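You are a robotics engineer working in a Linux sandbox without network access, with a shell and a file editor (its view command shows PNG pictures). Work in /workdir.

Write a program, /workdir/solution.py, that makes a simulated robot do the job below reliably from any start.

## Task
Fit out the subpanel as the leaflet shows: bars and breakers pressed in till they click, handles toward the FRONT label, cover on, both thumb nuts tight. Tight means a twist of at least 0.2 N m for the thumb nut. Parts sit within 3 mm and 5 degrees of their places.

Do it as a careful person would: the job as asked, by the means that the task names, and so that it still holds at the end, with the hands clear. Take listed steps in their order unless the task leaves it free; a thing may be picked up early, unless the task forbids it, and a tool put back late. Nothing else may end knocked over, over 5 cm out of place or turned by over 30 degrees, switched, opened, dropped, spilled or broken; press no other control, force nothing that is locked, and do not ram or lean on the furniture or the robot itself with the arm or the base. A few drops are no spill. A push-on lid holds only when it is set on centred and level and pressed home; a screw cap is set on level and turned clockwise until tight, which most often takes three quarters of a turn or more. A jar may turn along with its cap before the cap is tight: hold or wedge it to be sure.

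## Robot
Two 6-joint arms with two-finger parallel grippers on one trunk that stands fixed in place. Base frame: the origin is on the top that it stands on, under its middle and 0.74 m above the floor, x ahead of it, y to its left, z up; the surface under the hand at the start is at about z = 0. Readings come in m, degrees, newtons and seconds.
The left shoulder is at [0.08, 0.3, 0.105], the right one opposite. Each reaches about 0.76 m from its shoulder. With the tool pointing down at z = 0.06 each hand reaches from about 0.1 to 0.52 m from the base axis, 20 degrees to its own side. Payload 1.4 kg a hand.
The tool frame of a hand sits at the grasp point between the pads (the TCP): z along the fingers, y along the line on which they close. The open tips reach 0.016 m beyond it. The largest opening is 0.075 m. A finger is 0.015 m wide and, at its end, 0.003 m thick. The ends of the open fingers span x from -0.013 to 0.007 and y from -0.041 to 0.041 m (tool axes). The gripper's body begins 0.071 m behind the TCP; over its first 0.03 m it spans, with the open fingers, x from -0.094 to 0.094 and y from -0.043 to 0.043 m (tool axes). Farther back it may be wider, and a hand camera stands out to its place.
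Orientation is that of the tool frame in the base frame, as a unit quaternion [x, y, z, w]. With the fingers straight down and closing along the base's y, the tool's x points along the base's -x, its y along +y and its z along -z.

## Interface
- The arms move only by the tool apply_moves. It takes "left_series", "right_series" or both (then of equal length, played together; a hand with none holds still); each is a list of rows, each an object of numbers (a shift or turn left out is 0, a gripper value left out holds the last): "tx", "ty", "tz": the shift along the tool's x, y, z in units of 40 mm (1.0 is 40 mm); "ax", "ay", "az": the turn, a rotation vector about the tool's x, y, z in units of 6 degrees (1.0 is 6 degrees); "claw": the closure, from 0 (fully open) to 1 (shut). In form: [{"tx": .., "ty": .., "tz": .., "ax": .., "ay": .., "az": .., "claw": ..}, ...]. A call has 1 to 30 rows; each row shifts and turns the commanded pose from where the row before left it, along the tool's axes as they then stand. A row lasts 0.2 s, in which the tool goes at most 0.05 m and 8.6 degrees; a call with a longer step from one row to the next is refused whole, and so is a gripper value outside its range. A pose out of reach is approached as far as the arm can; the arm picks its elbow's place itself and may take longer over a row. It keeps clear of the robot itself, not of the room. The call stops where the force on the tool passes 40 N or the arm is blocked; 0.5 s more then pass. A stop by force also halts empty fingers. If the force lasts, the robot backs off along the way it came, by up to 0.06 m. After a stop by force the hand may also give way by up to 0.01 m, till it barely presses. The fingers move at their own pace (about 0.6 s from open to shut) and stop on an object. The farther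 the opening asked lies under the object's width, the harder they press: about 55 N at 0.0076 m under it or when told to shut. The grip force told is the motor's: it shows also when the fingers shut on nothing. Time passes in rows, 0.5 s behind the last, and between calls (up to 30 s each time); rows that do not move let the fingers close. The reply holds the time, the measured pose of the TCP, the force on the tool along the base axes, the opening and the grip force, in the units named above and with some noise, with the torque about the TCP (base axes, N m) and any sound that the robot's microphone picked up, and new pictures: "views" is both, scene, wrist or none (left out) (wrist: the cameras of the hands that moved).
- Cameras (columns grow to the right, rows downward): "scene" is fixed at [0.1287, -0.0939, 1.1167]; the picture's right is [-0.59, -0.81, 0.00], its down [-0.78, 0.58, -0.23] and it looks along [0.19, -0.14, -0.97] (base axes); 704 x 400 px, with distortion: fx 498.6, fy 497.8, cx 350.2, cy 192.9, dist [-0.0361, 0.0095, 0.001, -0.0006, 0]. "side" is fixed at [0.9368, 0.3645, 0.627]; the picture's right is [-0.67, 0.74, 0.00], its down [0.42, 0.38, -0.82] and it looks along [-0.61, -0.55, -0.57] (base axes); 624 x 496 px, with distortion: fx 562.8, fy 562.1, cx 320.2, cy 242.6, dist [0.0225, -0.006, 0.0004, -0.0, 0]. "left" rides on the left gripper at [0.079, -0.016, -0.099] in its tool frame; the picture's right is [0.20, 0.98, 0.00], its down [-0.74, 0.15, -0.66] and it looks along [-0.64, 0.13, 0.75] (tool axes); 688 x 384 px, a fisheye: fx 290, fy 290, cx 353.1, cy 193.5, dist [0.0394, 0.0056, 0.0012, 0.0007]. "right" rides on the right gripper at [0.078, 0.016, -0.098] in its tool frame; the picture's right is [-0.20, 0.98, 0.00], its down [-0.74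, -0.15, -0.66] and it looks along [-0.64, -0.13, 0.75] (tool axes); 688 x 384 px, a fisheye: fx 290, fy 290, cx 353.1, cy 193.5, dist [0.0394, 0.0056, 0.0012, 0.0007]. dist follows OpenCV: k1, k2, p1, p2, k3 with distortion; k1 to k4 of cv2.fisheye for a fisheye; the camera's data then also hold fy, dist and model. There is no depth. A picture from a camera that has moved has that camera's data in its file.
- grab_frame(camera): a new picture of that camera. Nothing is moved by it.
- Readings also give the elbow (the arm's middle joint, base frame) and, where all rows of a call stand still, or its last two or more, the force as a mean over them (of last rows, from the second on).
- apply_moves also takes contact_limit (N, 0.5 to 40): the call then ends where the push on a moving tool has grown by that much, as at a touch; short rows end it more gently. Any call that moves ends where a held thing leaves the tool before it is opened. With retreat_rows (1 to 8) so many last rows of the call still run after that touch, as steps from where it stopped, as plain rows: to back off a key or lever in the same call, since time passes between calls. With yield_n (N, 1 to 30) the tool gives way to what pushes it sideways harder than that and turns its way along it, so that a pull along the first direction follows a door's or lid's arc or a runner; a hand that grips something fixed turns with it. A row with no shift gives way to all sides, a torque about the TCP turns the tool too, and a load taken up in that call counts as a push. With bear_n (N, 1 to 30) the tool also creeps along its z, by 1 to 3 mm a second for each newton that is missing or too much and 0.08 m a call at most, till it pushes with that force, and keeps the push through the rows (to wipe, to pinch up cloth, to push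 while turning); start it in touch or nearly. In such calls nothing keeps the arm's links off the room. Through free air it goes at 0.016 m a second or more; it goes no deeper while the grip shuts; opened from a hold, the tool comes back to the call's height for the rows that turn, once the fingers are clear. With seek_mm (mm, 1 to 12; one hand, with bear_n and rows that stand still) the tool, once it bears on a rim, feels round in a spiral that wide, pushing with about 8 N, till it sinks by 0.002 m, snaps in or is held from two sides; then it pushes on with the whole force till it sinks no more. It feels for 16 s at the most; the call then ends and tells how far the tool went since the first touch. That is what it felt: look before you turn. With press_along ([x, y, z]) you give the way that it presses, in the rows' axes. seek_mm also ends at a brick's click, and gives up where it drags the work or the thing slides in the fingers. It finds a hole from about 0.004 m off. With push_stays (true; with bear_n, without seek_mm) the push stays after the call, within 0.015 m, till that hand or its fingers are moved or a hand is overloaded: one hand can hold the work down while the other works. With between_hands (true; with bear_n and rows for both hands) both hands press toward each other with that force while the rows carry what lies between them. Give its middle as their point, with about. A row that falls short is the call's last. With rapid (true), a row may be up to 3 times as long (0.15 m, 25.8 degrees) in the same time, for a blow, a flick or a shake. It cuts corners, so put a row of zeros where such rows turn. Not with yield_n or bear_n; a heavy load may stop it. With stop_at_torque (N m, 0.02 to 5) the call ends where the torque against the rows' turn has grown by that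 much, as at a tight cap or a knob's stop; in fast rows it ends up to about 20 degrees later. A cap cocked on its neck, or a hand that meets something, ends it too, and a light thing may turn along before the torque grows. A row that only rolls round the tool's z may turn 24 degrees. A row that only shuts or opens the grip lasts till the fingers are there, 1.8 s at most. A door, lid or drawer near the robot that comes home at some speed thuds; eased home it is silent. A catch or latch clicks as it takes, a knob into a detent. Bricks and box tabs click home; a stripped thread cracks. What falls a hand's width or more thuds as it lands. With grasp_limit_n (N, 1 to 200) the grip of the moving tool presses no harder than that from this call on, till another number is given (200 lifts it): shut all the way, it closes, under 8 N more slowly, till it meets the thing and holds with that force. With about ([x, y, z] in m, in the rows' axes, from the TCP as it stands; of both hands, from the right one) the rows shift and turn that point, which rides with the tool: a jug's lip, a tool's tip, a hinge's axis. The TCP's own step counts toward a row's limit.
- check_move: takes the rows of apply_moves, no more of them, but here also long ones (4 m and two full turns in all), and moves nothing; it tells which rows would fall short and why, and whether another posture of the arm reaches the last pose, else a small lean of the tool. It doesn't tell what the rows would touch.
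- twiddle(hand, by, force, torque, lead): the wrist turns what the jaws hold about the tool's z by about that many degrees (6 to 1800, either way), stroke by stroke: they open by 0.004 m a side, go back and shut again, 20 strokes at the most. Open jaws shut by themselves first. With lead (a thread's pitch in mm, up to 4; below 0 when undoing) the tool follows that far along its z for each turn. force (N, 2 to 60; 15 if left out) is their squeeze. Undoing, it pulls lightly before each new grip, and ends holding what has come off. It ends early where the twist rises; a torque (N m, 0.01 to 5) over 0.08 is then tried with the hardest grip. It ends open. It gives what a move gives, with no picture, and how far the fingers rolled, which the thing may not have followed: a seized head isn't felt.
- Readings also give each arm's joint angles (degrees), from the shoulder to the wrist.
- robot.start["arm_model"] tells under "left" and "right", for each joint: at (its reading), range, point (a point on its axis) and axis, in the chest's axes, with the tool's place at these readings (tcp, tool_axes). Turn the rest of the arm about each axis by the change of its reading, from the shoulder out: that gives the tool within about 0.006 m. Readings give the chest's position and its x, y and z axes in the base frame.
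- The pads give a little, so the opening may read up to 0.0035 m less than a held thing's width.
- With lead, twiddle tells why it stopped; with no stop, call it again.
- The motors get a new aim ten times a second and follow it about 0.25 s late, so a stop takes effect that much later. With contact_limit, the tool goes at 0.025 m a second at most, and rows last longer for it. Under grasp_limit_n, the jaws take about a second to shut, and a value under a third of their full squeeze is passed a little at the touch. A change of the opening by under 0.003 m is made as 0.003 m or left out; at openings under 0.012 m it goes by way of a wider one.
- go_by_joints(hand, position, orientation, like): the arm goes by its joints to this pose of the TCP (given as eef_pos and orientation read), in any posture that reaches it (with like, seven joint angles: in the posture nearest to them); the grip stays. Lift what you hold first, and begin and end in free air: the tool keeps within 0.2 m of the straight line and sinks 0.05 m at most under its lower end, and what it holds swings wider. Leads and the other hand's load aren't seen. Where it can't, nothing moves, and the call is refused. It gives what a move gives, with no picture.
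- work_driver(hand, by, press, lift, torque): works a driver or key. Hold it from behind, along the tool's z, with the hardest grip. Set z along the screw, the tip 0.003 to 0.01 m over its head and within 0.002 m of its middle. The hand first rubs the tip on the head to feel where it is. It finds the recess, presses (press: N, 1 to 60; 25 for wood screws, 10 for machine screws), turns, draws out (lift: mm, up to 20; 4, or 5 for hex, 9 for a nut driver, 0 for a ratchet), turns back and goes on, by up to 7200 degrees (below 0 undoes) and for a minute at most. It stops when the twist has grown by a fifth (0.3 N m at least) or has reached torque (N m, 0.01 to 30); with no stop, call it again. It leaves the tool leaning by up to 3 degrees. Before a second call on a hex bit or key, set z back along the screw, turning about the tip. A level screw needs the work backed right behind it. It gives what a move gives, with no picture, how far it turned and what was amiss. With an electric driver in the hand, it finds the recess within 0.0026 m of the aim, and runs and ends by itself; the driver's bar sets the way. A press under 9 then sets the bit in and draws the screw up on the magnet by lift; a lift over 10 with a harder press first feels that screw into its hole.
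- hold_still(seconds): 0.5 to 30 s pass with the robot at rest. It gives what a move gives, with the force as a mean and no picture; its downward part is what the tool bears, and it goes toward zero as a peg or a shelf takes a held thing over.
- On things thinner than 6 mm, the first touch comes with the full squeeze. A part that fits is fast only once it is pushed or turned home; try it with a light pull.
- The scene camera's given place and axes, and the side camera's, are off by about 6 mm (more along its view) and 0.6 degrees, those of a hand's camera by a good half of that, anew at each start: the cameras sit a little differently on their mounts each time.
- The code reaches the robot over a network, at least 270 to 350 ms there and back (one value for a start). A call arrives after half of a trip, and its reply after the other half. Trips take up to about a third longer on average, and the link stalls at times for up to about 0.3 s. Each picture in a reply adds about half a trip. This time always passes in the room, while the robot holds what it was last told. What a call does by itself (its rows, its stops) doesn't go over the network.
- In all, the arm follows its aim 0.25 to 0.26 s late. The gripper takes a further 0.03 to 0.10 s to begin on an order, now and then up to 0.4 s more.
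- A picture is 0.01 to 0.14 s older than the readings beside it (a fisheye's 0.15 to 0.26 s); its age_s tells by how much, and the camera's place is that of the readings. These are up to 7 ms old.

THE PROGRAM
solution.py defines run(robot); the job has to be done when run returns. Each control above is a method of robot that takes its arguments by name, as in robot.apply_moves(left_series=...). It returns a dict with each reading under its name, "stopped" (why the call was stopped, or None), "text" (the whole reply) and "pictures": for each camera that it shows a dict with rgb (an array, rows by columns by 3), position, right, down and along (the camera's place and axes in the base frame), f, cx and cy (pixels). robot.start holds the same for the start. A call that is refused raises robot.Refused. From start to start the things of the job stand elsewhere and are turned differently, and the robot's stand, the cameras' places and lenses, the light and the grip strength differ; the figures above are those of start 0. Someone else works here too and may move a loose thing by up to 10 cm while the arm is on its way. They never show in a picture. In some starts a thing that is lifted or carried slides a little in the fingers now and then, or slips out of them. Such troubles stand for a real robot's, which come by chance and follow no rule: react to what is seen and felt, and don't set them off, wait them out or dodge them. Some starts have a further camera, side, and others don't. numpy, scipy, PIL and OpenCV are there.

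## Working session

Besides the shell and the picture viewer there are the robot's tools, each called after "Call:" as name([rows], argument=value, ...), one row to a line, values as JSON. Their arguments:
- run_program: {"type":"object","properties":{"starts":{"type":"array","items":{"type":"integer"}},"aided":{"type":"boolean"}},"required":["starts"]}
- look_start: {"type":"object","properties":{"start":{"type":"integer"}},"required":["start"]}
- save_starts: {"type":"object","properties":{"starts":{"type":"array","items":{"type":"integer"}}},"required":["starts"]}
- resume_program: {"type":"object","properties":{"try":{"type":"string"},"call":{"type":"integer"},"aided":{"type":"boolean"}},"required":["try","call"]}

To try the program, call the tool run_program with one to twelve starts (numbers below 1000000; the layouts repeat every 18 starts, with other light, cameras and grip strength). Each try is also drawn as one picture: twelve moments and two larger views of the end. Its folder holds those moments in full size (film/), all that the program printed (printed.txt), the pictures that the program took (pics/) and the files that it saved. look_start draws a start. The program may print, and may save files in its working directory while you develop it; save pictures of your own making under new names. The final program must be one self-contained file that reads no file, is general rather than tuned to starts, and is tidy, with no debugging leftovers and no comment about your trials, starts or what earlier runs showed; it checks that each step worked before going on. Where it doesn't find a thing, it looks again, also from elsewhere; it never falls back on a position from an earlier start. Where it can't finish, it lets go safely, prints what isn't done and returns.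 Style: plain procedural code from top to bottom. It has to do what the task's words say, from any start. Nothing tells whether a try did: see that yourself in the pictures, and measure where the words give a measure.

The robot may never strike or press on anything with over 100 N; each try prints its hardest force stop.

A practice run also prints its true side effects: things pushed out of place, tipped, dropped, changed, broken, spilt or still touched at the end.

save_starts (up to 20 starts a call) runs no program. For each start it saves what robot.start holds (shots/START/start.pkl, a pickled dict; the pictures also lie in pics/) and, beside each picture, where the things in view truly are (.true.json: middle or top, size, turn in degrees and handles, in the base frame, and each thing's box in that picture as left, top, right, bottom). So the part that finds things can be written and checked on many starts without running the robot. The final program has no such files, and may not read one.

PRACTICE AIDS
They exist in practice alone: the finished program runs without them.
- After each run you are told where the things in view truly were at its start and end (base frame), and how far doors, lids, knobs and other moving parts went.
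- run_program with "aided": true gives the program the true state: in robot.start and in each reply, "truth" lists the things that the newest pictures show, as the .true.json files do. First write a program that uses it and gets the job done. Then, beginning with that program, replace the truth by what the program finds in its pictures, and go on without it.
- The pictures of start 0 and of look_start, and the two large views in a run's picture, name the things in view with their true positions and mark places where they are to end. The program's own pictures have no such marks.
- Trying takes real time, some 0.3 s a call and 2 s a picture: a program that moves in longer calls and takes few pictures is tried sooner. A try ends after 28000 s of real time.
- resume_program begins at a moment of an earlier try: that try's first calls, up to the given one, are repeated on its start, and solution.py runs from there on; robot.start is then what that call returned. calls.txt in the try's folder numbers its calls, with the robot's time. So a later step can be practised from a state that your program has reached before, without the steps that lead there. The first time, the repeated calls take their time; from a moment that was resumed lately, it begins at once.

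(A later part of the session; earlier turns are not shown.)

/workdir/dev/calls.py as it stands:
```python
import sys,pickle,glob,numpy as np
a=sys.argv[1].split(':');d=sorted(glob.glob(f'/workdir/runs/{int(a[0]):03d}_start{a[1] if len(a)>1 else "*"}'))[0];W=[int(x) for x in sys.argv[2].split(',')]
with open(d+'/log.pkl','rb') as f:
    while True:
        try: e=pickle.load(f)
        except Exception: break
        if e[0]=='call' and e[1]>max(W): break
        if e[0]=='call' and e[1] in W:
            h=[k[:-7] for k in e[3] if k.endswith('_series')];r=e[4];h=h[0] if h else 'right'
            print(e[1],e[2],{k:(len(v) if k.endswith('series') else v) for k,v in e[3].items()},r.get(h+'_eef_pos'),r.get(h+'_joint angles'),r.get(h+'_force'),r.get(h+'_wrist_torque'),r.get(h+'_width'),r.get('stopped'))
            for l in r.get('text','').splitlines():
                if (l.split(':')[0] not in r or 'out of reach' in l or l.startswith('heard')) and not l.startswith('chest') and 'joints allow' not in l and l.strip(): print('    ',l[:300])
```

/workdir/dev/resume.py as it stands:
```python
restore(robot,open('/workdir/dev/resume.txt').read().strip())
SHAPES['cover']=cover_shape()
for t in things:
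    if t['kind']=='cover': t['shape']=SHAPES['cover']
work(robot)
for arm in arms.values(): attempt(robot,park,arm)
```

```bash
cd /workdir && cat src/55_motion.py src/10_geometry.py; python dev/calls.py 031:69 535,538,541,543,544,545,546,548,549,555,556,557
```

```text
# ---------------------------------------------------------------- moving

UNLOADED = np.zeros(6)
DOWNWARD = np.array([0, 0, -1.0, 0, 0, 0])


class Setback(Exception):
    """A step did not go as planned."""


def claw_for(width):
    return float(np.clip(1 - width / 0.075, 0, 1))


def keep_above(place, radius):
    """Leave room for a stray part around a place till the table has been surveyed again."""
    room.update(fixed=np.maximum(room["fixed"], draw_blocks([pillar(place, radius, 0.1)])), surveyed=False)


def lose(thing):
    """Give up a thing's place."""
    keep_above(where(thing)[:2, 3], 0.13 + thing["shape"]["radius"])
    for other in things:
        other["lost"] |= other is thing or other["parent"] is thing
    for arm in arms.values():
        if arm["holds"] is thing:
            arm["holds"], thing["fell at"] = None, where(thing)[:2, 3]
            reset_frame(thing, None, where(thing), MODEL_ERROR)


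def last_place(thing):
    """Where a lost thing left the fingers or, if it didn't, where it was last thought to be."""
    return thing.get("fell at", where(thing)[:2, 3])


def follow(arm, reply):
    """Take in a reply. Where the robot has dropped the pose that it was told, aim on from where it stands."""
    take_readings(reply)
    if reply["stopped"]:
        arm.update(aim=read_tool(reply, arm["hand"]), adrift=True)
    elif "out of reach" in reply["text"]:
        arm.update(aim=forward(arm["hand"], arm["joints"] + arm["sag"]), adrift=True)
    for sound in re.findall("snap|click|pop", " ".join(re.findall("heard:.*", reply["text"]))):
        arm["latched"] = sound != "pop"
    if arm["holds"] and arm["width"] < 0.5 * arm["grasp"]["width"]:
        lose(arm["holds"])
        raise Setback("a part has slipped out of the fingers")


def send(robot, arm, aims, claw=None, still=0, **options):
    """Command the tool through these poses, one row each. Returns the last reply."""
    rows = []
    for aim in [*aims, *[aims[-1] if len(aims) else arm["aim"]] * still]:
        twist = to_twist(inv(arm["aim"]) @ aim)
        rows.append(dict(zip(("tx", "ty", "tz", "ax", "ay", "az"),
                             map(float, np.r_[twist[:3] / 0.04, np.degrees(twist[3:]) / 6]))))
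        arm["aim"] = aim
    if claw is not None:
        rows[0]["claw"] = claw
    while rows:
        now, rows = rows[:30], rows[30:]
        reply = robot.apply_moves(**{arm["hand"] + "_series": now}, **options)
        follow(arm, reply)
        if reply["stopped"] or "out of reach" in reply["text"]:
            break
    return reply


def paced(arm, commands, step):
    """Poses for joint commands, spaced evenly by at most a step a row and eased at both ends."""
    start = inverse(arm["hand"], arm["aim"])
    path = np.r_[[start if np.isfinite(start).all() else arm["joints"]], commands]
    path = np.concatenate([path[:1]] + [np.linspace(a, b, int(np.abs(b - a).max() / 3) + 2)[1:]
                                        for a, b in zip(path, path[1:])])
    poses = forward(arm["hand"], path)
    moves = np.array([apart(a, b) for a, b in zip(poses, poses[1:])])
    length = np.r_[0, np.cumsum(np.maximum(moves[:, 0] / step, moves[:, 1] / min(7.5, 400 * step)) + 1e-9)]
    strides = np.r_[0.5, np.ones(int(length[-1])), 0.5, 0.2]
    marks = np.cumsum(strides) / strides.sum() * length[-1]
    return forward(arm["hand"], np.array([np.interp(marks, length, column) for column in path.T]).T)


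def move(robot, arm, way, step=0.035, load=None, **options):
    """Take the joints through these readings, making up for their sag and friction.

    With load (force and torque about the TCP in base axes, one or one for each reading) the tool bears on what
    it touches. Without, it is in free air, and how far it falls short is remembered as sag.
    """
    way = np.atleast_2d(way)
    if not np.isfinite(way).all():
        raise Setback("a pose is out of reach")
    heading = np.clip(np.diff(np.r_[[arm["joints"]], way], axis=0) / 0.04, -1, 1)
    commands = way + arm["sag"] + STICTION * heading
    if load is not None:
        commands = commands + load @ jacobian(arm["hand"], way[-1]) / STIFFNESS
    commands = np.clip(commands, JOINT_LOW + (0, 0, 15, 0, 0, 0) + 0.3, JOINT_HIGH - 0.3)
    reply = send(robot, arm, paced(arm, commands, step), **options)
    if load is None:
        if reply["stopped"]:
            raise Setback("the arm was stopped on its way: " + str(reply["stopped"]))
        miss = commands[-1] - STICTION * heading[-1] - arm["sag"] - arm["joints"]
        arm["sag"] = np.clip(arm["sag"] + miss * np.abs(heading[-1]) * (np.abs(miss).max() < 5), -5, 5)
        arm["adrift"] |= np.abs(miss).max() > 2.5
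    return reply


def glide(robot, arm, goal, step=0.012, **options):
    """Move the tool straight to a pose."""
    way = joints_for(arm, between(where(arm), goal))
    if room_in_joints(way[-1]) < -2:
        raise Setback("a pose is out of reach")
    return move(robot, arm, way[np.isfinite(way).all(1)], step, **options)


def lift(robot, arm, rise, **options):
    """Raise the tool straight up, leaning it only as far as the joints demand."""
    here = where(arm)
    way = [raised(arm, here, height) for height in np.linspace(0, rise, int(rise / 0.012) + 2)[1:]]
    return move(robot, arm, [joints for joints in way if joints is not None] or arm["joints"], 0.015, **options)


def realign(robot, arm):
    """Tell an arm in free air its aim outright, since a stop leaves that aim known only roughly."""
    aim = arm["aim"]
    try:
        reply = robot.go_by_joints(hand=arm["hand"], position=aim[:3, 3].tolist(), like=list(arm["told"]),
                                   orientation=Rotation.from_matrix(aim[:3, :3]).as_quat().tolist())
    except robot.Refused:
        return
    arm["adrift"] = False
    follow(arm, reply)
    arm["sag"] = np.clip(np.nan_to_num(inverse(arm["hand"], aim) - arm["joints"]), -2, 2)


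def travel(robot, arm, goal, rise=0.0, **options):
    """Take the tool to a pose, or to so much above it, by a way that is clear of everything."""
    if arm["adrift"]:
        realign(robot, arm)
    way = find_way(arm, goal, rise)
    if way is None:
        raise Setback("no clear way was found")
    move(robot, arm, way, **options)
    if apart(where(arm), tool_at(arm, way[-1]))[0] > 0.04:
        raise Setback("the arm did not get to where it was sent")


def slack_of(thing):
    """How far a thing may have slid, in the fingers or on what it rests on, since it was last seen."""
    if is_held(thing):
        return about_tcp(thing["pose"], 3, 0.3, 3, 0.3 if thing["kind"] in BARS else 1, 6, 1)
    turn = 0.01 if is_round(thing["kind"], where(thing)) else 0.25 / thing["shape"]["radius"]
    return on_table(where(thing), 4, turn) + spread(1, 1, 1.5, turn / 4, turn / 4, 0.01)


def is_central(thing, camera):
    """Whether a thing lies well within a hand camera's view."""
    x, y, z = transform(relative(thing, camera)[0], thing["shape"]["middle"])
    return abs(x) < 1.3 * z + thing["shape"]["radius"] / 3 and abs(y) < 0.6 * z + thing["shape"]["radius"] / 3


def look(robot, arm, wanted=()):
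    """Take a picture with the hand's camera and learn from all that it shows. Returns it and the wanted fits."""
    picture = send(robot, arm, [], still=1, views="wrist")["pictures"][arm["hand"]]
    camera = cameras[arm["hand"]]
    if not arm["holds"] and arm["width"] > 0.01:
        sight(picture, camera, arm)
    fits = [sight(picture, camera, thing, slack_of(thing)) for thing in wanted]
    fits = [fit if not fit or fit["good"] else sight(picture, camera, thing, 12 * slack_of(thing))
            for thing, fit in zip(wanted, fits)]
    others = [t for t in things if not t["lost"] and not any(t is w for w in wanted) and is_central(t, camera)]
    for thing in sorted(others, key=lambda t: norm(relative(t, camera)[0][:3, 3]) / t["shape"]["radius"])[:4 - len(wanted)]:
        sight(picture, camera, thing)
    return picture, fits


"""Fit out the subpanel: two bars, eleven breakers, the cover and two thumb nuts.

Every part has a small solid model. Fitting its edges to the pictures feeds one Kalman filter that
holds the places of the parts together with the errors of the arms and the cameras. Each part is
then fetched, looked at again in the fingers over its seat, pushed home and checked.
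Lengths are in metres and angles in degrees; only the shapes are written in millimetres.
"""
import itertools
import re

import cv2
import numpy as np
from scipy.spatial import ConvexHull
from scipy.spatial.transform import Rotation

# ---------------------------------------------------------------- poses

X, Y, Z = 0, 1, 2
inv = np.linalg.inv
norm = np.linalg.norm


def shift(x=0.0, y=0.0, z=0.0):
    """Pose, or stack of poses, of a pure translation."""
    place = np.stack(np.broadcast_arrays(x, y, z), -1)
    pose = np.tile(np.eye(4), place.shape[:-1] + (1, 1))
    pose[..., :3, 3] = place
    return pose


def spin(axis, degrees):
    """Pose, or stack of poses, of a pure turn about a coordinate axis."""
    angle = np.radians(degrees)
    pose = np.tile(np.eye(4), np.shape(angle) + (1, 1))
    i, j = (axis + 1) % 3, (axis + 2) % 3
    pose[..., i, i] = pose[..., j, j] = np.cos(angle)
    pose[..., j, i] = np.sin(angle)
    pose[..., i, j] = -np.sin(angle)
    return pose


def from_twist(twist):
    """Pose from a shift followed by a rotation vector in radians."""
    pose = np.eye(4)
    pose[:3, :3] = cv2.Rodrigues(np.array(twist[3:], float))[0]
    pose[:3, 3] = twist[:3]
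    return pose


def to_twist(pose):
    return np.r_[pose[:3, 3], Rotation.from_matrix(pose[:3, :3]).as_rotvec()]


def adjoint(pose):
    """Matrix that carries a twist from the pose's own frame to the frame it is given in."""
    matrix = np.zeros((6, 6))
    matrix[:3, :3] = matrix[3:, 3:] = pose[:3, :3]
    matrix[:3, 3:] = np.cross(pose[:3, 3], pose[:3, :3].T).T
    return matrix


def transform(pose, points):
    return np.asarray(points) @ np.swapaxes(pose[..., :3, :3], -1, -2) + (
        pose[..., None, :3, 3] if pose.ndim > 2 else pose[:3, 3])


def apart(a, b):
    """Distance and angle between two poses."""
    twist = to_twist(inv(a) @ b)
    return norm(twist[:3]), np.degrees(norm(twist[3:]))


def spread(*sigmas):
    """Covariance of a twist from three lengths in millimetres and three angles in degrees."""
    return np.diag(np.r_[np.array(sigmas[:3]) / 1000, np.radians(sigmas[3:])] ** 2)


# ---------------------------------------------------------------- kinematics

SIDE = {"left": 1.0, "right": -1.0}
DOWN = spin(Y, 180)
JOINT_AXES = (Z, Y, Y, Y, X, Z)
JOINT_LOW = np.array([-140.0, -88.0, 2.0, -88.0, -88.0, -118.0])
JOINT_HIGH = np.array([140.0, 118.0, 175.0, 88.0, 88.0, 118.0])
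STIFFNESS = np.radians([80.0, 80.0, 80.0, 10.0, 10.0, 10.0])  # N m per degree
STICTION = np.array([0.1, 0.45, 0.4, 0.2, 0.15, 0.17])
UPPER_ARM, FOREARM, WRIST_LINK = 0.264, (0.245, 0.0, 0.06), 0.074
WRIST_TO_TCP = (0.044, 0.0, 0.1663)


def shoulder(hand):
    return np.array([0.06, 0.3 * SIDE[hand], 0.105])


def links(hand, joints):
    """Poses of the six links and of the tool for one or many sets of joint angles."""
    q = np.moveaxis(np.asarray(joints, float), -1, 0)
    steps = [shift(*shoulder(hand)) @ spin(Z, q[0]), shift(0.02) @ spin(Y, q[1]),
             shift(z=UPPER_ARM) @ spin(Y, q[2] - 90), shift(*FOREARM) @ spin(Y, q[3] - 90),
             shift(z=-WRIST_LINK) @ spin(X, q[4]), DOWN @ spin(Z, q[5]), shift(*WRIST_TO_TCP)]
    return list(itertools.accumulate(steps, np.matmul))


def forward(hand, joints):
    return links(hand, joints)[-1]


def inverse(hand, pose):
    """Joint angles for one or many tool poses; not a number where the arm is too short."""
    wrist = pose[..., :3, 3] - pose[..., :3, :3] @ WRIST_TO_TCP - shoulder(hand)
    yaw = np.degrees(np.arctan2(wrist[..., 1], wrist[..., 0]))
    local = spin(Z, -yaw) @ pose
    lean = np.degrees(np.arcsin(np.clip(local[..., 1, 2], -1, 1)))
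    pitch = np.arctan2(-local[..., 0, 2], -local[..., 2, 2])
    rest = DOWN @ spin(X, -lean) @ spin(Y, -np.degrees(pitch)) @ local
    roll = np.degrees(np.arctan2(rest[..., 1, 0], rest[..., 0, 0]))
    out = np.hypot(wrist[..., 0], wrist[..., 1]) - 0.02 + WRIST_LINK * np.sin(pitch)
    up = wrist[..., 2] + WRIST_LINK * np.cos(pitch)
    a, b = UPPER_ARM, norm(FOREARM)
    cosine = (out ** 2 + up ** 2 - a * a - b * b) / (2 * a * b)
    bend = np.arccos(np.where(np.abs(cosine) <= 1, cosine, np.nan))
    lift = np.degrees(np.arctan2(out, up) - np.arctan2(b * np.sin(bend), a + b * np.cos(bend)))
    elbow = np.degrees(bend + np.arctan2(FOREARM[2], FOREARM[0]))
    return np.stack([yaw, lift, elbow, np.degrees(pitch) + 180 - lift - elbow, lean, roll], -1)


def room_in_joints(joints):
    """Degrees left to the nearest joint limit or to the stretched elbow; negative out of reach."""
    room = np.minimum(joints - JOINT_LOW, JOINT_HIGH - joints).min(-1)
    return np.nan_to_num(np.minimum(room, (joints[..., 2] - 22) / 2), nan=-90.0)


def joint_twists(chain):
    """The base-frame twist of each joint for one radian, as columns."""
    return np.array([adjoint(link)[:, 3 + axis] for link, axis in zip(chain, JOINT_AXES)]).T


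def jacobian(hand, joints):
    """Shift of the TCP and turn of the tool along the base axes for one radian of each joint."""
    chain = links(hand, joints)
    return adjoint(shift(*-chain[-1][:3, 3])) @ joint_twists(chain)


def gravity_torques(chain):
    """Rough torque of the arm's own weight about each joint."""
    at = [link[:3, 3] for link in chain]
    masses = [(1.2, (at[1] + at[2]) / 2, 2), (1.0, (at[2] + at[3]) / 2, 3), (0.7, at[4], 4),
              (0.8, transform(chain[-1], (-0.03, 0.0, -0.1)), 6)]
    twists = joint_twists(chain)
    return sum((np.arange(6) < borne_by) * (-9.8 * mass * np.array([0, 0, 1, y, -x, 0]) @ twists)
               for mass, (x, y, _), borne_by in masses)


535 apply_moves {'right_series': 1, 'views': 'wrist'} [0.2679, -0.3001, 0.1078] [12.1, -14.2, 0.0, 120.9, 72.6, 90.1, -81.0] [0.7, 1.5, -3.1] [0.01, -0.21, -0.02] 0.0117 None
538 apply_moves {'right_series': 1, 'views': 'wrist'} [0.2673, -0.3011, 0.112] [11.9, -15.0, 0.0, 120.5, 73.1, 90.2, -80.7] [1.6, 0.0, -1.9] [0.04, -0.23, 0.03] 0.0117 None
541 apply_moves {'right_series': 1, 'views': 'wrist'} [0.2674, -0.3017, 0.1137] [11.9, -14.7, 0.0, 119.9, 73.7, 90.3, -80.7] [3.5, 0.5, -2.1] [0.01, -0.16, -0.02] 0.0117 None
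543 apply_moves {'right_series': 5, 'contact_limit': 22} [0.2666, -0.3019, 0.1138] [11.8, -15.1, 0.0, 120.2, 73.6, 90.3, -80.9] [3.1, 0.6, -2.3] [0.0, -0.32, -0.08] 0.0117 None
544 apply_moves {'right_series': 1, 'views': 'wrist'} [0.2665, -0.3019, 0.1138] [11.8, -15.1, 0.0, 120.2, 73.6, 90.3, -80.9] [2.6, 0.2, -2.1] [0.03, -0.16, -0.06] 0.0117 None
545 apply_moves {'right_series': 7, 'contact_limit': 22} [0.2607, -0.3031, 0.0931] [11.7, -14.1, 0.0, 124.2, 70.7, 90.2, -80.9] [2.3, 0.5, -2.6] [0.03, -0.23, -0.01] 0.0117 None
546 apply_moves {'right_series': 1, 'views': 'wrist'} [0.2603, -0.3029, 0.0924] [11.9, -13.9, 0.0, 124.3, 70.7, 90.2, -80.8] [2.0, -1.6, -2.6] [-0.02, -0.26, -0.03] 0.0117 None
548 apply_moves {'right_series': 6, 'contact_limit': 22} [0.2605, -0.3016, 0.0937] [12.2, -13.9, 0.0, 123.9, 71.0, 90.1, -80.6] [0.7, -0.5, -3.7] [-0.01, -0.25, -0.05] 0.0117 None
549 apply_moves {'right_series': 1, 'views': 'wrist'} [0.2605, -0.3016, 0.0936] [12.2, -13.9, 0.0, 123.9, 71.0, 90.1, -80.6] [0.9, -0.5, -3.6] [0.0, -0.26, 0.02] 0.0117 None
555 apply_moves {'right_series': 1, 'views': 'wrist'} [0.2613, -0.3028, 0.0945] [11.6, -13.7, 0.0, 123.6, 71.2, 90.0, -80.9] [0.0, -1.1, -3.1] [-0.02, -0.23, 0.04] 0.0117 None
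556 apply_moves {'right_series': 6} [0.2602, -0.3027, 0.0878] [11.7, -13.3, 0.0, 124.8, 70.1, 89.9, -80.9] [2.0, 0.4, 4.7] [0.12, -0.15, -0.01] 0.0117 None
557 apply_moves {'right_series': 17} [0.2606, -0.3022, 0.0874] [12.3, -14.4, 0.0, 125.8, 68.9, 90.5, -80.3] [-0.6, -0.4, 11.9] [0.45, 0.04, 0.02] 0.0117 None
```

```bash
cd /workdir && python dev/lg.py 031:69 535,544,549,555 "plain='both',cols=2,z=1.0"
```

```text
(no output)
```

View /workdir/v/m1.png

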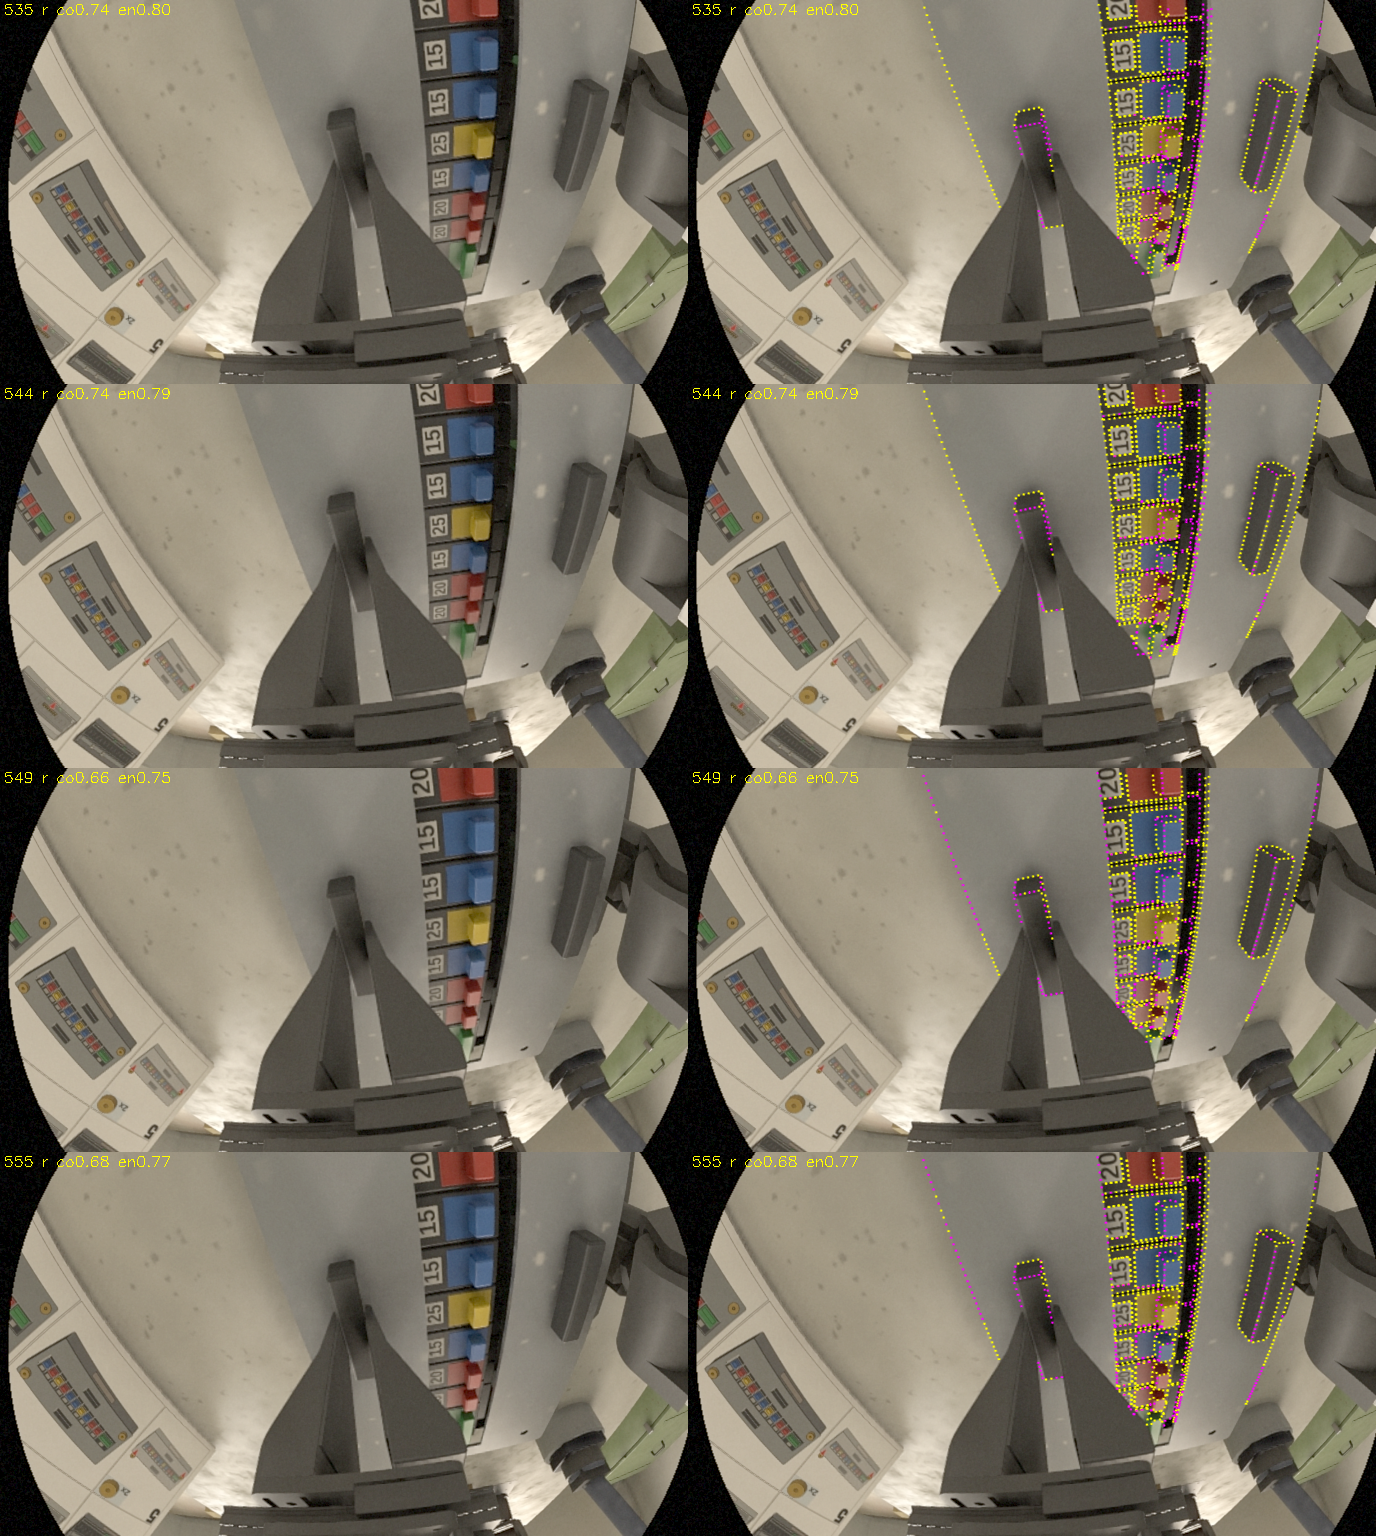

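```bash
cd /workdir && cat src/50_room.py src/30_belief.py; cat dev/calls.py | head -40
```

```text
# ---------------------------------------------------------------- room to move in

CELL = 0.002
MAP_CORNER = np.array([-0.3, -0.9])
MAP_SIZE = (560, 860)
room = {"fixed": np.zeros(MAP_SIZE, np.float32), "calibrated": False, "surveyed": False,
        "ground": [],  # places where things have been seen to stand
        "shunned": [],  # places where setting a part down has failed
        "in vain": [],  # places where a look found nothing
        "refuted": []}  # kinds and places of finds that a closer look did not bear out


def cells(points):
    """Map indices under points."""
    index = np.rint(np.nan_to_num((points[..., :2] - MAP_CORNER) / CELL)).astype(int)
    return np.clip(index[..., 0], 0, MAP_SIZE[0] - 1), np.clip(index[..., 1], 0, MAP_SIZE[1] - 1)


def draw_blocks(blocks):
    """Height map of convex blocks, each given by its corners."""
    heights = np.zeros(MAP_SIZE, np.float32)
    for corners in sorted(blocks, key=lambda c: c[:, Z].max()):
        footprint = cv2.convexHull(np.rint((corners[:, :2] - MAP_CORNER)[:, ::-1] / CELL * 16).astype(np.int32))
        cv2.fillConvexPoly(heights, footprint, float(corners[:, Z].max()), shift=4)
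    return heights


def pillar(place, radius, height):
    """The corners of a round block."""
    return np.c_[circle(radius, 12) + place, np.full(12, height)]


def widen(heights, radius):
    size = 2 * round(radius / CELL) + 1
    return cv2.dilate(heights, cv2.getStructuringElement(cv2.MORPH_ELLIPSE, (size, size)))


def map_things(without=None):
    """The heights of the known things."""
    blocks = []
    for thing in things:
        if thing is not without and not thing["lost"] and not is_held(thing):
            pose = where(thing)
            blocks += [transform(pose, s["points"]) for s in thing["shape"]["solids"]]
    return draw_blocks(blocks)


def height_map(without=None):
    """The heights of all that stands on the table."""
    return np.maximum(room["fixed"], map_things(without))


def is_held(thing):
    return any(arm["holds"] is thing for arm in arms.values())


def hand_points(hand, width):
    """Points, in the tool frame, on the fingers, the gripper's body, its motor and its camera."""
    depths = [section[0] for section in FINGER_SECTIONS]
    points = []
    for z in (15.9, 10, 3, -4, -11, -18, -25, -32, -39, -45):
        x0, x1, y0, y1 = (np.interp(-z, np.negative(depths), [section[i][j] for section in FINGER_SECTIONS])
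                          for i in (1, 2) for j in (0, 1))
        outline = [(x, y1) for x in np.linspace(x0, x1, int((x1 - x0) / 18) + 2)] + [(x0, y0)] * (z < -20)
        points += [(x, s * (500 * width + y), z) for x, y in outline for s in (-1, 1)]
    points += [(x, s * (500 * width + y), -51)
               for x in (-96, -87, -78, -69, -45, -20, 7) for y in (3, 13, 24) for s in (-1, 1)]
    points += itertools.product((-94, -41, 12), np.linspace(-45, 45, 7), (-71,))
    points += itertools.product((-94, -60), (-45, 0, 45), (-101,))
    points += [(a - 44, b, z) for a, b in circle(38, 8) for z in (-130, -165, -200)]
    points += itertools.product((66, 98), -16 * SIDE[hand] + np.array([-15, 15]), (-88, -122))
    points += [(x, -10 * SIDE[hand], -104) for x in (15, 40)]
    return np.array(points) / 1000


def part_points(shape):
    """Points spread along a shape's longer edges."""
    points = []
    for a, b in shape["edges"]:
        if norm(b - a) > 0.008:
            points += list(np.linspace(a, b, int(norm(b - a) / 0.02) + 2))
    return np.array(points)[np.unique(np.round(np.array(points) / 0.008), axis=0, return_index=True)[1]]


def load_points(arm, width):
    """Points, in the tool frame, on a hand and on what it holds."""
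    part = arm["holds"]
    held = transform(part["pose"], part_points(part["shape"])) if part else np.zeros((0, 3))
    return np.r_[hand_points(arm["hand"], width), held]


def headroom(heights, poses, points):
    """For each pose, the least height of the points over what is under them."""
    placed = transform(poses, points)
    return (placed[..., Z] - heights[cells(placed)]).min(-1)


def arm_headroom(arm, joints, heights):
    """The same for the forearm and the wrist."""
    chain = links(arm["hand"], joints)
    elbow, wrist, hand = (chain[k][..., :3, 3] for k in (2, 3, 4))
    placed = np.stack([hand, wrist, (2 * wrist + elbow) / 3, (wrist + 2 * elbow) / 3], -2)
    outside = norm(placed[..., :2] - shoulder(arm["hand"])[:2], axis=-1) > 0.12
    return np.where(outside, placed[..., Z] - 0.045 - heights[cells(placed)], 1.0).min(-1)


def self_clearance(arm, joints, points):
    """How much farther the hand's points are from the upper arm and the shoulder than the robot demands."""
    chain = links(arm["hand"], joints)
    x, y, z = np.moveaxis(transform(inv(chain[1]) @ chain[-1], points), -1, 0)
    along = np.clip(z, 0, UPPER_ARM)
    return (np.sqrt(x * x + y * y + (z - along) ** 2) - 0.058 + 0.2 * np.minimum(along, 0.1)).min(-1)


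def raised(arm, pose, rise):
    """Joint readings with the tool so much higher, leaning outward only as far as it must; None if it can't be."""
    outward = pose[:2, 3] - shoulder(arm["hand"])[:2]
    heading = spin(Z, np.degrees(np.arctan2(outward[1], outward[0])))
    leans = heading @ spin(Y, -np.arange(0.0, min(60, 1 + 900 * rise), 1.5)) @ inv(heading)
    joints = joints_for(arm, shift(*pose[:3, 3] + (0, 0, rise)) @ leans @ shift(*-pose[:3, 3]) @ pose)
    fine = np.flatnonzero(room_in_joints(joints) > (1.5 if rise else -2))
    return joints[fine[0]] if len(fine) else None


def between(start, end, step=0.015, turn=4.0):
    """Poses along the straight way from one pose to another, without the first."""
    distance, angle = apart(start, end)
    twist = to_twist(inv(start) @ end)
    count = int(max(distance / step, angle / turn)) + 1
    return np.array([start @ from_twist(twist * k / count) for k in range(1, count + 1)])


def swing(start, end):
    """Joint readings along the straight way between two of them."""
    return np.linspace(start, end, int((np.abs(end - start) / (2, 2, 2, 4, 4, 6)).max()) + 2)


def room_along(arm, way, heights, points):
    """The least room that the arm and its load have on a way."""
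    return min(headroom(heights, tool_at(arm, way), points).min(), arm_headroom(arm, way, heights).min(),
               0.015 + self_clearance(arm, way, points).min())


def column(arm, pose, rise):
    """Joint readings for the tool ever higher over a pose, from this rise on, as far as the joints allow."""
    steps = (raised(arm, pose, height) for height in np.arange(rise, 0.36, 0.015))
    return list(itertools.takewhile(lambda joints: joints is not None, steps))


def level_way(arm, up, down, heights, points):
    """A way up one column, straight across and down the other, as low as is safe; with the room on it."""
    levels = [tool_at(arm, np.array(steps))[:, Z, 3] for steps in (up, down)]
    best, best_room = None, -np.inf
    for level in np.arange(min(levels[0][0], levels[1][0]), 0.4, 0.015):
        i, j = (np.abs(steps - level).argmin() for steps in levels)
        across = swing(up[i], down[j])
        spare = room_along(arm, across, heights, points)
        if spare > best_room:
            best, best_room = [*up[:i], *across, *down[:j][::-1]], spare
        if best_room > 0.02:
            break
    return best, best_room


def detour(arm, up, down, heights, points):
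    """The same by way of a posture aside, for where something tall is in the way."""
    middle = (up[0] + down[0]) / 2
    middle[1:5] = 5, 90, 55, 0
    asides = middle + np.random.default_rng(0).uniform(-1, 1, (100, 6)) * (35, 30, 35, 30, 25, 40)
    best, best_room = None, -np.inf
    for aside in asides[(room_in_joints(asides) > 3) & (tool_at(arm, asides)[:, Z, 3] < 0.35)]:
        if best_room < min(0.02, room_along(arm, aside[None], heights, points)):
            rooms = [[min(room_along(arm, swing(joints, aside), heights, points), 0.021) for joints in steps[::2]]
                     for steps in (up, down)]
            i, j = (2 * np.argmax(spares) for spares in rooms)
            if min(map(max, rooms)) > best_room:
                best = [*up[:i], *swing(up[i], aside), *swing(aside, down[j]), *down[:j][::-1]]
                best_room = min(map(max, rooms))
    return best, best_room


def find_way(arm, goal, rise=0.0):
    """Joint readings that take the tool up, across and down to so much above a goal; None if no way is clear."""
    up, down = column(arm, where(arm), 0.0), column(arm, goal, rise)
    heights, points = height_map(), load_points(arm, arm["width"])
    for margin, planner in itertools.product((0.016, 0.006), (level_way, detour)) if up and down else ():
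        way, spare = planner(arm, up, down, widen(heights, margin), points)
        if spare > 0.004:
            return np.array(way[1:])
    return None


# ---------------------------------------------------------------- what is believed
# A frame has a pose in its parent (None: the base) and six entries in the filter for that pose's
# error. An arm's tool frame also has the joints' errors: for each joint an offset, and gains on
# its gravity torque, on the sign of that torque and on the side of its backlash.

JOINT_ERROR_MEAN = np.array([[0, 0, 0, 0, 0, 0], [0, .07, 0, .33, .3, 0], [0, 0, 0, .07, .22, .1],
                             [-.1, -.02, -.02, -.03, -.05, -.01]])
JOINT_ERROR_SIGMA = np.array([[1, .8, .8, 2.5, 2.5, 3], [0, .04, .06, .12, .4, .1], [0, .05, .05, .1, .15, .25],
                              [.04, .02, .02, .03, .03, .03]])
TOOL_WANDER = spread(1.0, 1.0, 0.8, 0.2, 0.2, 0.25)

belief = {"covariance": np.zeros((0, 0)), "frames": []}
arms = {}
cameras = {}
things = []
seats = []


def grow_filter(covariance):
    """Make room in the filter for new errors and return their indices."""
    old, new = len(belief["covariance"]), len(covariance)
    belief["covariance"] = np.pad(belief["covariance"], (0, new))
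    belief["covariance"][old:, old:] = covariance
    return np.arange(old, old + new)


def new_frame(parent, pose, covariance, **more):
    frame = {"parent": parent, "pose": pose, "at": grow_filter(covariance), **more}
    belief["frames"].append(frame)
    return frame


def reset_frame(frame, parent, pose, covariance):
    """Put a frame somewhere else and forget what was known about it."""
    frame.update(parent=parent, pose=pose)
    belief["covariance"][frame["at"]] = belief["covariance"][:, frame["at"]] = 0
    loosen(frame, covariance)


def turn_frame(frame, turn):
    """Describe a symmetric thing by a frame that is turned so in it."""
    at, change = frame["at"], adjoint(inv(turn))
    frame["pose"] = frame["pose"] @ turn
    belief["covariance"][at] = change @ belief["covariance"][at]
    belief["covariance"][:, at] = belief["covariance"][:, at] @ change.T


def loosen(frame, covariance):
    belief["covariance"][np.ix_(frame["at"], frame["at"])] += covariance


def on_table(pose, millimetres, degrees):
    """Covariance, in its own frame, of a thing that may slide and turn on the table."""
    to_own = adjoint(inv(pose) @ shift(*pose[:3, 3]))
    return to_own @ spread(millimetres, millimetres, 0.15, 0.1, 0.1, degrees) @ to_own.T


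def about_tcp(pose, *sigmas):
    """Covariance, in its own frame, of a held thing that may shift along and turn about the tool's axes."""
    to_own = adjoint(inv(pose))
    return to_own @ spread(*sigmas) @ to_own.T


def joint_features(arm, joints):
    torque = gravity_torques(links(arm["hand"], joints))
    return np.array([np.ones(6), torque, np.tanh(torque / 0.15), arm["lash"]])


def locate(frame):
    """Pose of a frame in the base, and its base-frame twist for each error in the filter."""
    if frame is None:
        return np.eye(4), np.zeros((6, len(belief["covariance"])))
    pose, slope = locate(frame["parent"])
    if "joints" in frame:
        features = frame["features"]
        chain = links(frame["hand"], frame["joints"] + (frame["errors"] * features).sum(0))
        twists = np.radians(adjoint(pose) @ joint_twists(chain))
        slope[:, frame["errors_at"]] = (twists[:, None] * features).reshape(6, -1)
        pose = pose @ chain[-1]
    pose = pose @ frame["pose"]
    slope[:, frame["at"]] = adjoint(pose)
    return pose, slope


def where(frame):
    return locate(frame)[0]


def correct(errors):
    for frame in belief["frames"]:
        frame["pose"] = frame["pose"] @ from_twist(errors[frame["at"]])
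        if "joints" in frame:
            frame["errors"] = frame["errors"] + errors[frame["errors_at"]].reshape(4, 6)


def relative(frame, camera):
    """Pose of a frame in a camera, and its twist in its own axes for each error in the filter."""
    (pose, slope), (eye, eye_slope) = locate(frame), locate(camera)
    return inv(eye) @ pose, adjoint(inv(pose)) @ (slope - eye_slope)


def learn(frame, camera, fit):
    """Take a fitted pose of a frame in a camera into the filter."""
    slope = relative(frame, camera)[1]
    gain = belief["covariance"] @ slope.T @ inv(fit["prior"])
    covariance = belief["covariance"] - gain @ (fit["prior"] - fit["posterior"]) @ gain.T
    belief["covariance"] = (covariance + covariance.T) / 2
    for _ in range(2):
        correct(gain @ to_twist(inv(relative(frame, camera)[0]) @ fit["pose"]))


def read_tool(reply, hand):
    pose = shift(*reply[hand + "_eef_pos"])
    pose[:3, :3] = Rotation.from_quat(reply[hand + "_orientation"]).as_matrix()
    return pose


def read_joints(reply, hand):
    """Joint angles from the readings, with their rounding evened out against the tool's pose."""
    told, side = reply[hand + "_joint angles"], SIDE[hand]
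    joints = np.array([-side * told[0], told[1], told[3], told[4], side * (told[5] - 90), -side * told[6]])
    tool, read = forward(hand, joints), read_tool(reply, hand)
    miss = np.r_[read[:3, 3] - tool[:3, 3], to_twist(read @ inv(tool))[3:], np.zeros(6)]
    weight = np.repeat([1 / 6e-5, 1 / 9e-4, 1 / 7e-4, 1 / 7e-4], 3)
    slope = np.r_[jacobian(hand, joints), np.eye(6)]
    return joints + np.degrees(np.linalg.lstsq(slope * weight[:, None], miss * weight, rcond=None)[0])


def picture_pose(picture):
    pose = shift(*picture["position"])
    u, _, v = np.linalg.svd(np.array([picture["right"], picture["down"], picture["along"]]).T)
    pose[:3, :3] = u @ v
    return pose


def set_up(start):
    """Begin the filter with both arms and all cameras as they are read at the start."""
    belief.update(covariance=np.zeros((0, 0)), frames=[])
    things.clear()
    cameras.clear()
    for hand in SIDE:
        foot = shift(*shoulder(hand)[:2])
        about_foot = adjoint(foot)
        base = new_frame(None, foot @ spin(Y, -0.8) @ inv(foot),
                         about_foot @ spread(8, 4, 2, 0.3, 0.7, 0.2) @ about_foot.T)
        arm = arms[hand] = new_frame(base, np.eye(4), TOOL_WANDER, hand=hand, joints=read_joints(start, hand),
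                                     errors=JOINT_ERROR_MEAN.copy(), lash=np.zeros(6), sag=np.zeros(6),
                                     aim=read_tool(start, hand), adrift=True, holds=None, grasp=None, latched=False,
                                     width=None)
        arm["errors_at"] = grow_filter(np.diag(JOINT_ERROR_SIGMA.ravel() ** 2))
    for name, picture in start["pictures"].items():
        if name in arms:
            mount = inv(read_tool(start, name)) @ picture_pose(picture)
            cameras[name] = new_frame(arms[name], mount, spread(2.5, 2.5, 5, 0.35, 0.35, 0.35))
        else:
            cameras[name] = new_frame(None, picture_pose(picture), spread(5, 5, 10, 0.5, 0.5, 0.5))
    take_readings(start)


def take_readings(reply):
    """Follow the arms to their new readings; what was known of a tool's wander fades as it moves."""
    for hand, arm in arms.items():
        joints = read_joints(reply, hand)
        distance, angle = apart(forward(hand, arm["joints"]), forward(hand, joints))
        kept = np.exp(-distance / 0.15 - angle / 45)
        belief["covariance"][arm["at"]] *= kept
        belief["covariance"][:, arm["at"]] *= kept
        loosen(arm, (1 - kept ** 2) * TOOL_WANDER)
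        arm["pose"] = from_twist(kept * to_twist(arm["pose"]))
        arm["lash"] = np.clip(arm["lash"] + (joints - arm["joints"]) / 0.1, -1, 1)
        arm.update(joints=joints, features=joint_features(arm, joints), told=reply[hand + "_joint angles"])
        width = reply[hand + "_width"]
        if arm["width"] is None or abs(width - arm["width"]) > 2e-4:
            arm.update(width=width, shape=gripper_shape(width))


def joints_for(arm, pose):
    """The joint readings at which the tool truly has this pose (or these poses, near each other)."""
    joints = inverse(arm["hand"], inv(arm["parent"]["pose"]) @ pose @ inv(arm["pose"]))
    flat = joints.reshape(-1, 6)
    reached = flat[np.isfinite(flat).all(1)]
    features = joint_features(arm, reached[len(reached) // 2]) if len(reached) else arm["features"]
    return joints - (arm["errors"] * features).sum(0)


def tool_at(arm, joints):
    """The true poses of the tool at these joint readings."""
    offset = (arm["errors"] * arm["features"]).sum(0)
    return arm["parent"]["pose"] @ forward(arm["hand"], joints + offset) @ arm["pose"]


import sys,pickle,glob,numpy as np
a=sys.argv[1].split(':');d=sorted(glob.glob(f'/workdir/runs/{int(a[0]):03d}_start{a[1] if len(a)>1 else "*"}'))[0];W=[int(x) for x in sys.argv[2].split(',')]
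with open(d+'/log.pkl','rb') as f:
    while True:
        try: e=pickle.load(f)
        except Exception: break
        if e[0]=='call' and e[1]>max(W): break
        if e[0]=='call' and e[1] in W:
            h=[k[:-7] for k in e[3] if k.endswith('_series')];r=e[4];h=h[0] if h else 'right'
            print(e[1],e[2],{k:(len(v) if k.endswith('series') else v) for k,v in e[3].items()},r.get(h+'_eef_pos'),r.get(h+'_joint angles'),r.get(h+'_force'),r.get(h+'_wrist_torque'),r.get(h+'_width'),r.get('stopped'))
            for l in r.get('text','').splitlines():
                if (l.split(':')[0] not in r or 'out of reach' in l or l.startswith('heard')) and not l.startswith('chest') and 'joints allow' not in l and l.strip(): print('    ',l[:300])
```

```bash
cd /workdir && cat dev/rp.py; cat dev/trace.py; ls runs/031_start69/ | head -40
```

```text
exec(open('/workdir/dev/lg.py').read().split("if __name__")[0])
import gzip
def restore(f):
    b,a,c,t,r,s,sh=pickle.load(gzip.open(f,'rb'));seats[:]=s;SHAPES['enclosure']=sh;belief.update(b);arms.update(a);cameras.update(c);things[:]=t;room.update(r);room['fixed']=room['fixed'].astype(np.float32)
class Run:
    def __init__(s,spec,upto=1e9): s.d=rundir(*spec.split(':'));s.L=readlog(s.d,upto);s.M=picmap(s.d,s.L);s.C={e[1]:e for e in s.L if e[0]=='call'}
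    def goto(s,cp): restore(f'{s.d}/cp_{cp}.pkl');s.n=cp
    def upto(s,n):
        for k in range(s.n+1,n+1):
            if 'left_eef_pos' in s.C[k][4]: take_readings(s.C[k][4])
        s.n=n
        return next((load(f) for f in s.M.get(n,{}).values()),None)
def near(kind,xy=(0,0)): return min((t for t in things if t['kind']==kind),key=lambda t:norm(where(t)[:2,3]-xy))
def sig(f): return (np.sqrt(np.diag(f))*np.r_[[1000]*3,[57.3]*3]).round(2)
import traceback as _tb, glob as _gl
_T0=_tm.time();_LAST={};_CAP=[4200]
def say(*a):
    with open('trace.txt','a') as o: print(f'[{_N[0]}]',*a,file=o)
def checkpoint(name):
    r=dict(room,fixed=room['fixed'].astype(np.float16))
    import gzip;_pk.dump((belief,arms,cameras,things,r,seats,SHAPES['enclosure']),gzip.open(f'cp_{_N[0]}.pkl','wb',1))
def restore(robot,f):
    import gzip;b,a,c,t,r,s,sh=_pk.load(gzip.open(f,'rb'));seats[:]=s;SHAPES['enclosure']=sh;belief.update(b);arms.update(a);cameras.update(c);things[:]=t;room.update(r);room['fixed']=room['fixed'].astype(np.float32);[a.setdefault('latched',False) for a in arms.values()]
    if robot is not None and 'left_eef_pos' in robot.start: take_readings(robot.start)
def stance_of(k,T): return int(np.argmax([st[2,:3]@T[2,:3] for st in STANCES[k]]))
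def xy(T): return (T[:2,3]*1000).round().astype(int)
def r1(v): return np.round(v,1).tolist()
def wrap(name,before=None,after=None):
    f=globals()[name]
    def g(*a,**k):
        if before: before(*a,**k)
        r=f(*a,**k)
        if after: after(r,*a,**k)
        return r
    globals()[name]=g
def _plan(robot,p):
    checkpoint('');part=p['part'];g=p['grasp']
    say(f"== {part['kind']} st{stance_of(part['kind'],where(part))} {xy(where(part))} {p['arm']['hand']} g{g['number']}/{apart(p['approach'],g['pose'])[1]:.0f} cost {p['cost']:.1f} real {_tm.time()-_T0:.0f} cpu {_tm.process_time():.0f} t {_LAST.get('t',0):.0f}")
wrap('pick',_plan)
wrap('survey',lambda r:(checkpoint(''),say('== survey',missing_kinds())),lambda o,r:say('surveyed, missing',missing_kinds(),f"real {_tm.time()-_T0:.0f}"))
wrap('adopt',None,lambda t,view,f:say('found',f['kind'],t['kind'],stance_of(f['kind'],f['stance']),stance_of(t['kind'],where(t)),xy(where(t)@shift(*t['shape']['middle'])),f"su {f['support']:.2f} sc {f['score']:.2f}"))
wrap('choose_goal',None,lambda g,a:(checkpoint(''),say(' goal',[s is g['seat'] for s in seats].index(True) if g['seat'] else f"table st{stance_of(a['holds']['kind'],g['pose'])} {xy(g['pose'])}",'in hand',r1(mm(a['holds']['pose']@a['grasp']['pose'])))))
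wrap('look',None,lambda r,robot,arm,wanted=():wanted and say('  look',' '.join(f"{t['kind'][:3]} {f['support']:.2f}/{f['surprise']:.1f}/{f['count']:.0f}{'' if f['good'] else ' BAD'}" if f else t['kind'][:3]+' NONE' for t,f in zip(wanted,r[1]))))
wrap('offset_from',None,lambda r,*a:say('  off',r1(np.r_[r[:3]*1000,np.degrees(r[3:])])))
wrap('close_on',lambda robot,arm,part,grasp,*a:say('  down',r1(mm(inv(where(part)@grasp['pose'])@where(arm)))),lambda r,robot,arm,*a:say('  width',arm['width']))
wrap('bear_on',None,lambda r,robot,arm,poses,force,*a,**k:say('  bear',r1(force),'F',r.get(arm['hand']+'_force'),'off',r1(mm(inv(where(enclosure())@np.reshape(poses,(-1,4,4))[-1])@where(arm['holds'])))))
wrap('lose',lambda t:say('LOST',t['kind'],(where(t)[:3,3]*1000).round()))
wrap('draw_back',lambda r:(checkpoint(''),say('== draw back')))
wrap('inspect',lambda r,p,roll:say('  inspect',(p*1000).round(),roll))
wrap('tighten',lambda *a:(checkpoint(''),say('== tighten')))
_take=take_readings
def take_readings(r):
    _take(r);_LAST['t']=r['t']
    for l in r.get('text','').splitlines():
        if (l.split(':')[0] not in r or 'out of reach' in l or l.startswith('heard') or l.startswith('stopped')) and not l.startswith('chest') and 'joints allow' not in l and l.strip(): say('  >>',l[:170])
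    if _tm.time()-_T0>_CAP[0]: raise SystemExit
_print=print
def print(*a,**k):
    _print(*a,**k)
    if 'file' not in k: say('PRINT',*a)
_run=run
def run(robot):
    robot=_Spy(robot)
    try:
        if robot.start.get('t',1)>0:
            exec(open('/workdir/dev/resume.py').read(),globals(),dict(robot=robot))
        else: _run(robot)
    except SystemExit: say('CAP')
    except Exception:
        say(_tb.format_exc());raise
    finally: checkpoint('');say(f"END real {_tm.time()-_T0:.0f} cpu {_tm.process_time():.0f} t {_LAST.get('t',0):.0f}")
_move=move
def move(robot,arm,way,step=.035,load=None,**k):
    r=_move(robot,arm,way,step,load,**k)
    if "stop_at_torque" in k or (k.get("still")==2 and load is not None): say('  twist',None if load is None else r1(load[5]*10),'j6',r1(arm['joints'][5]),r[arm['hand']+'_wrist_torque'],r[arm['hand']+'_force'],'w',arm['width'],[r1(mm(s['part']['pose'])[:3]) for s in seats if s['kind']=='nut' and s['part'] and not s['done']])
    return r
wrap('likeliest_pose',None,lambda r,views,part,place:(checkpoint(''),say('== recover',part['kind'],len(views),f'score {r[1]:.2f} up',r1(r[0][2,:3]),(1000*transform(r[0],part['shape']['middle'])).round())))
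wrap('makeshift_plan',None,lambda r,parts:r and say('  makeshift'))
calls.txt
cp_0.pkl
cp_1013.pkl
cp_1016.pkl
cp_1042.pkl
cp_1045.pkl
cp_1071.pkl
cp_1074.pkl
cp_1100.pkl
cp_1103.pkl
cp_1129.pkl
cp_1132.pkl
cp_1158.pkl
cp_1161.pkl
cp_1187.pkl
cp_1190.pkl
cp_121.pkl
cp_1216.pkl
cp_1230.pkl
cp_132.pkl
cp_151.pkl
cp_159.pkl
cp_178.pkl
cp_186.pkl
cp_206.pkl
cp_214.pkl
cp_234.pkl
cp_242.pkl
cp_257.pkl
cp_265.pkl
cp_284.pkl
cp_293.pkl
cp_312.pkl
cp_320.pkl
cp_328.pkl
cp_336.pkl
cp_356.pkl
cp_364.pkl
cp_372.pkl
cp_380.pkl
```

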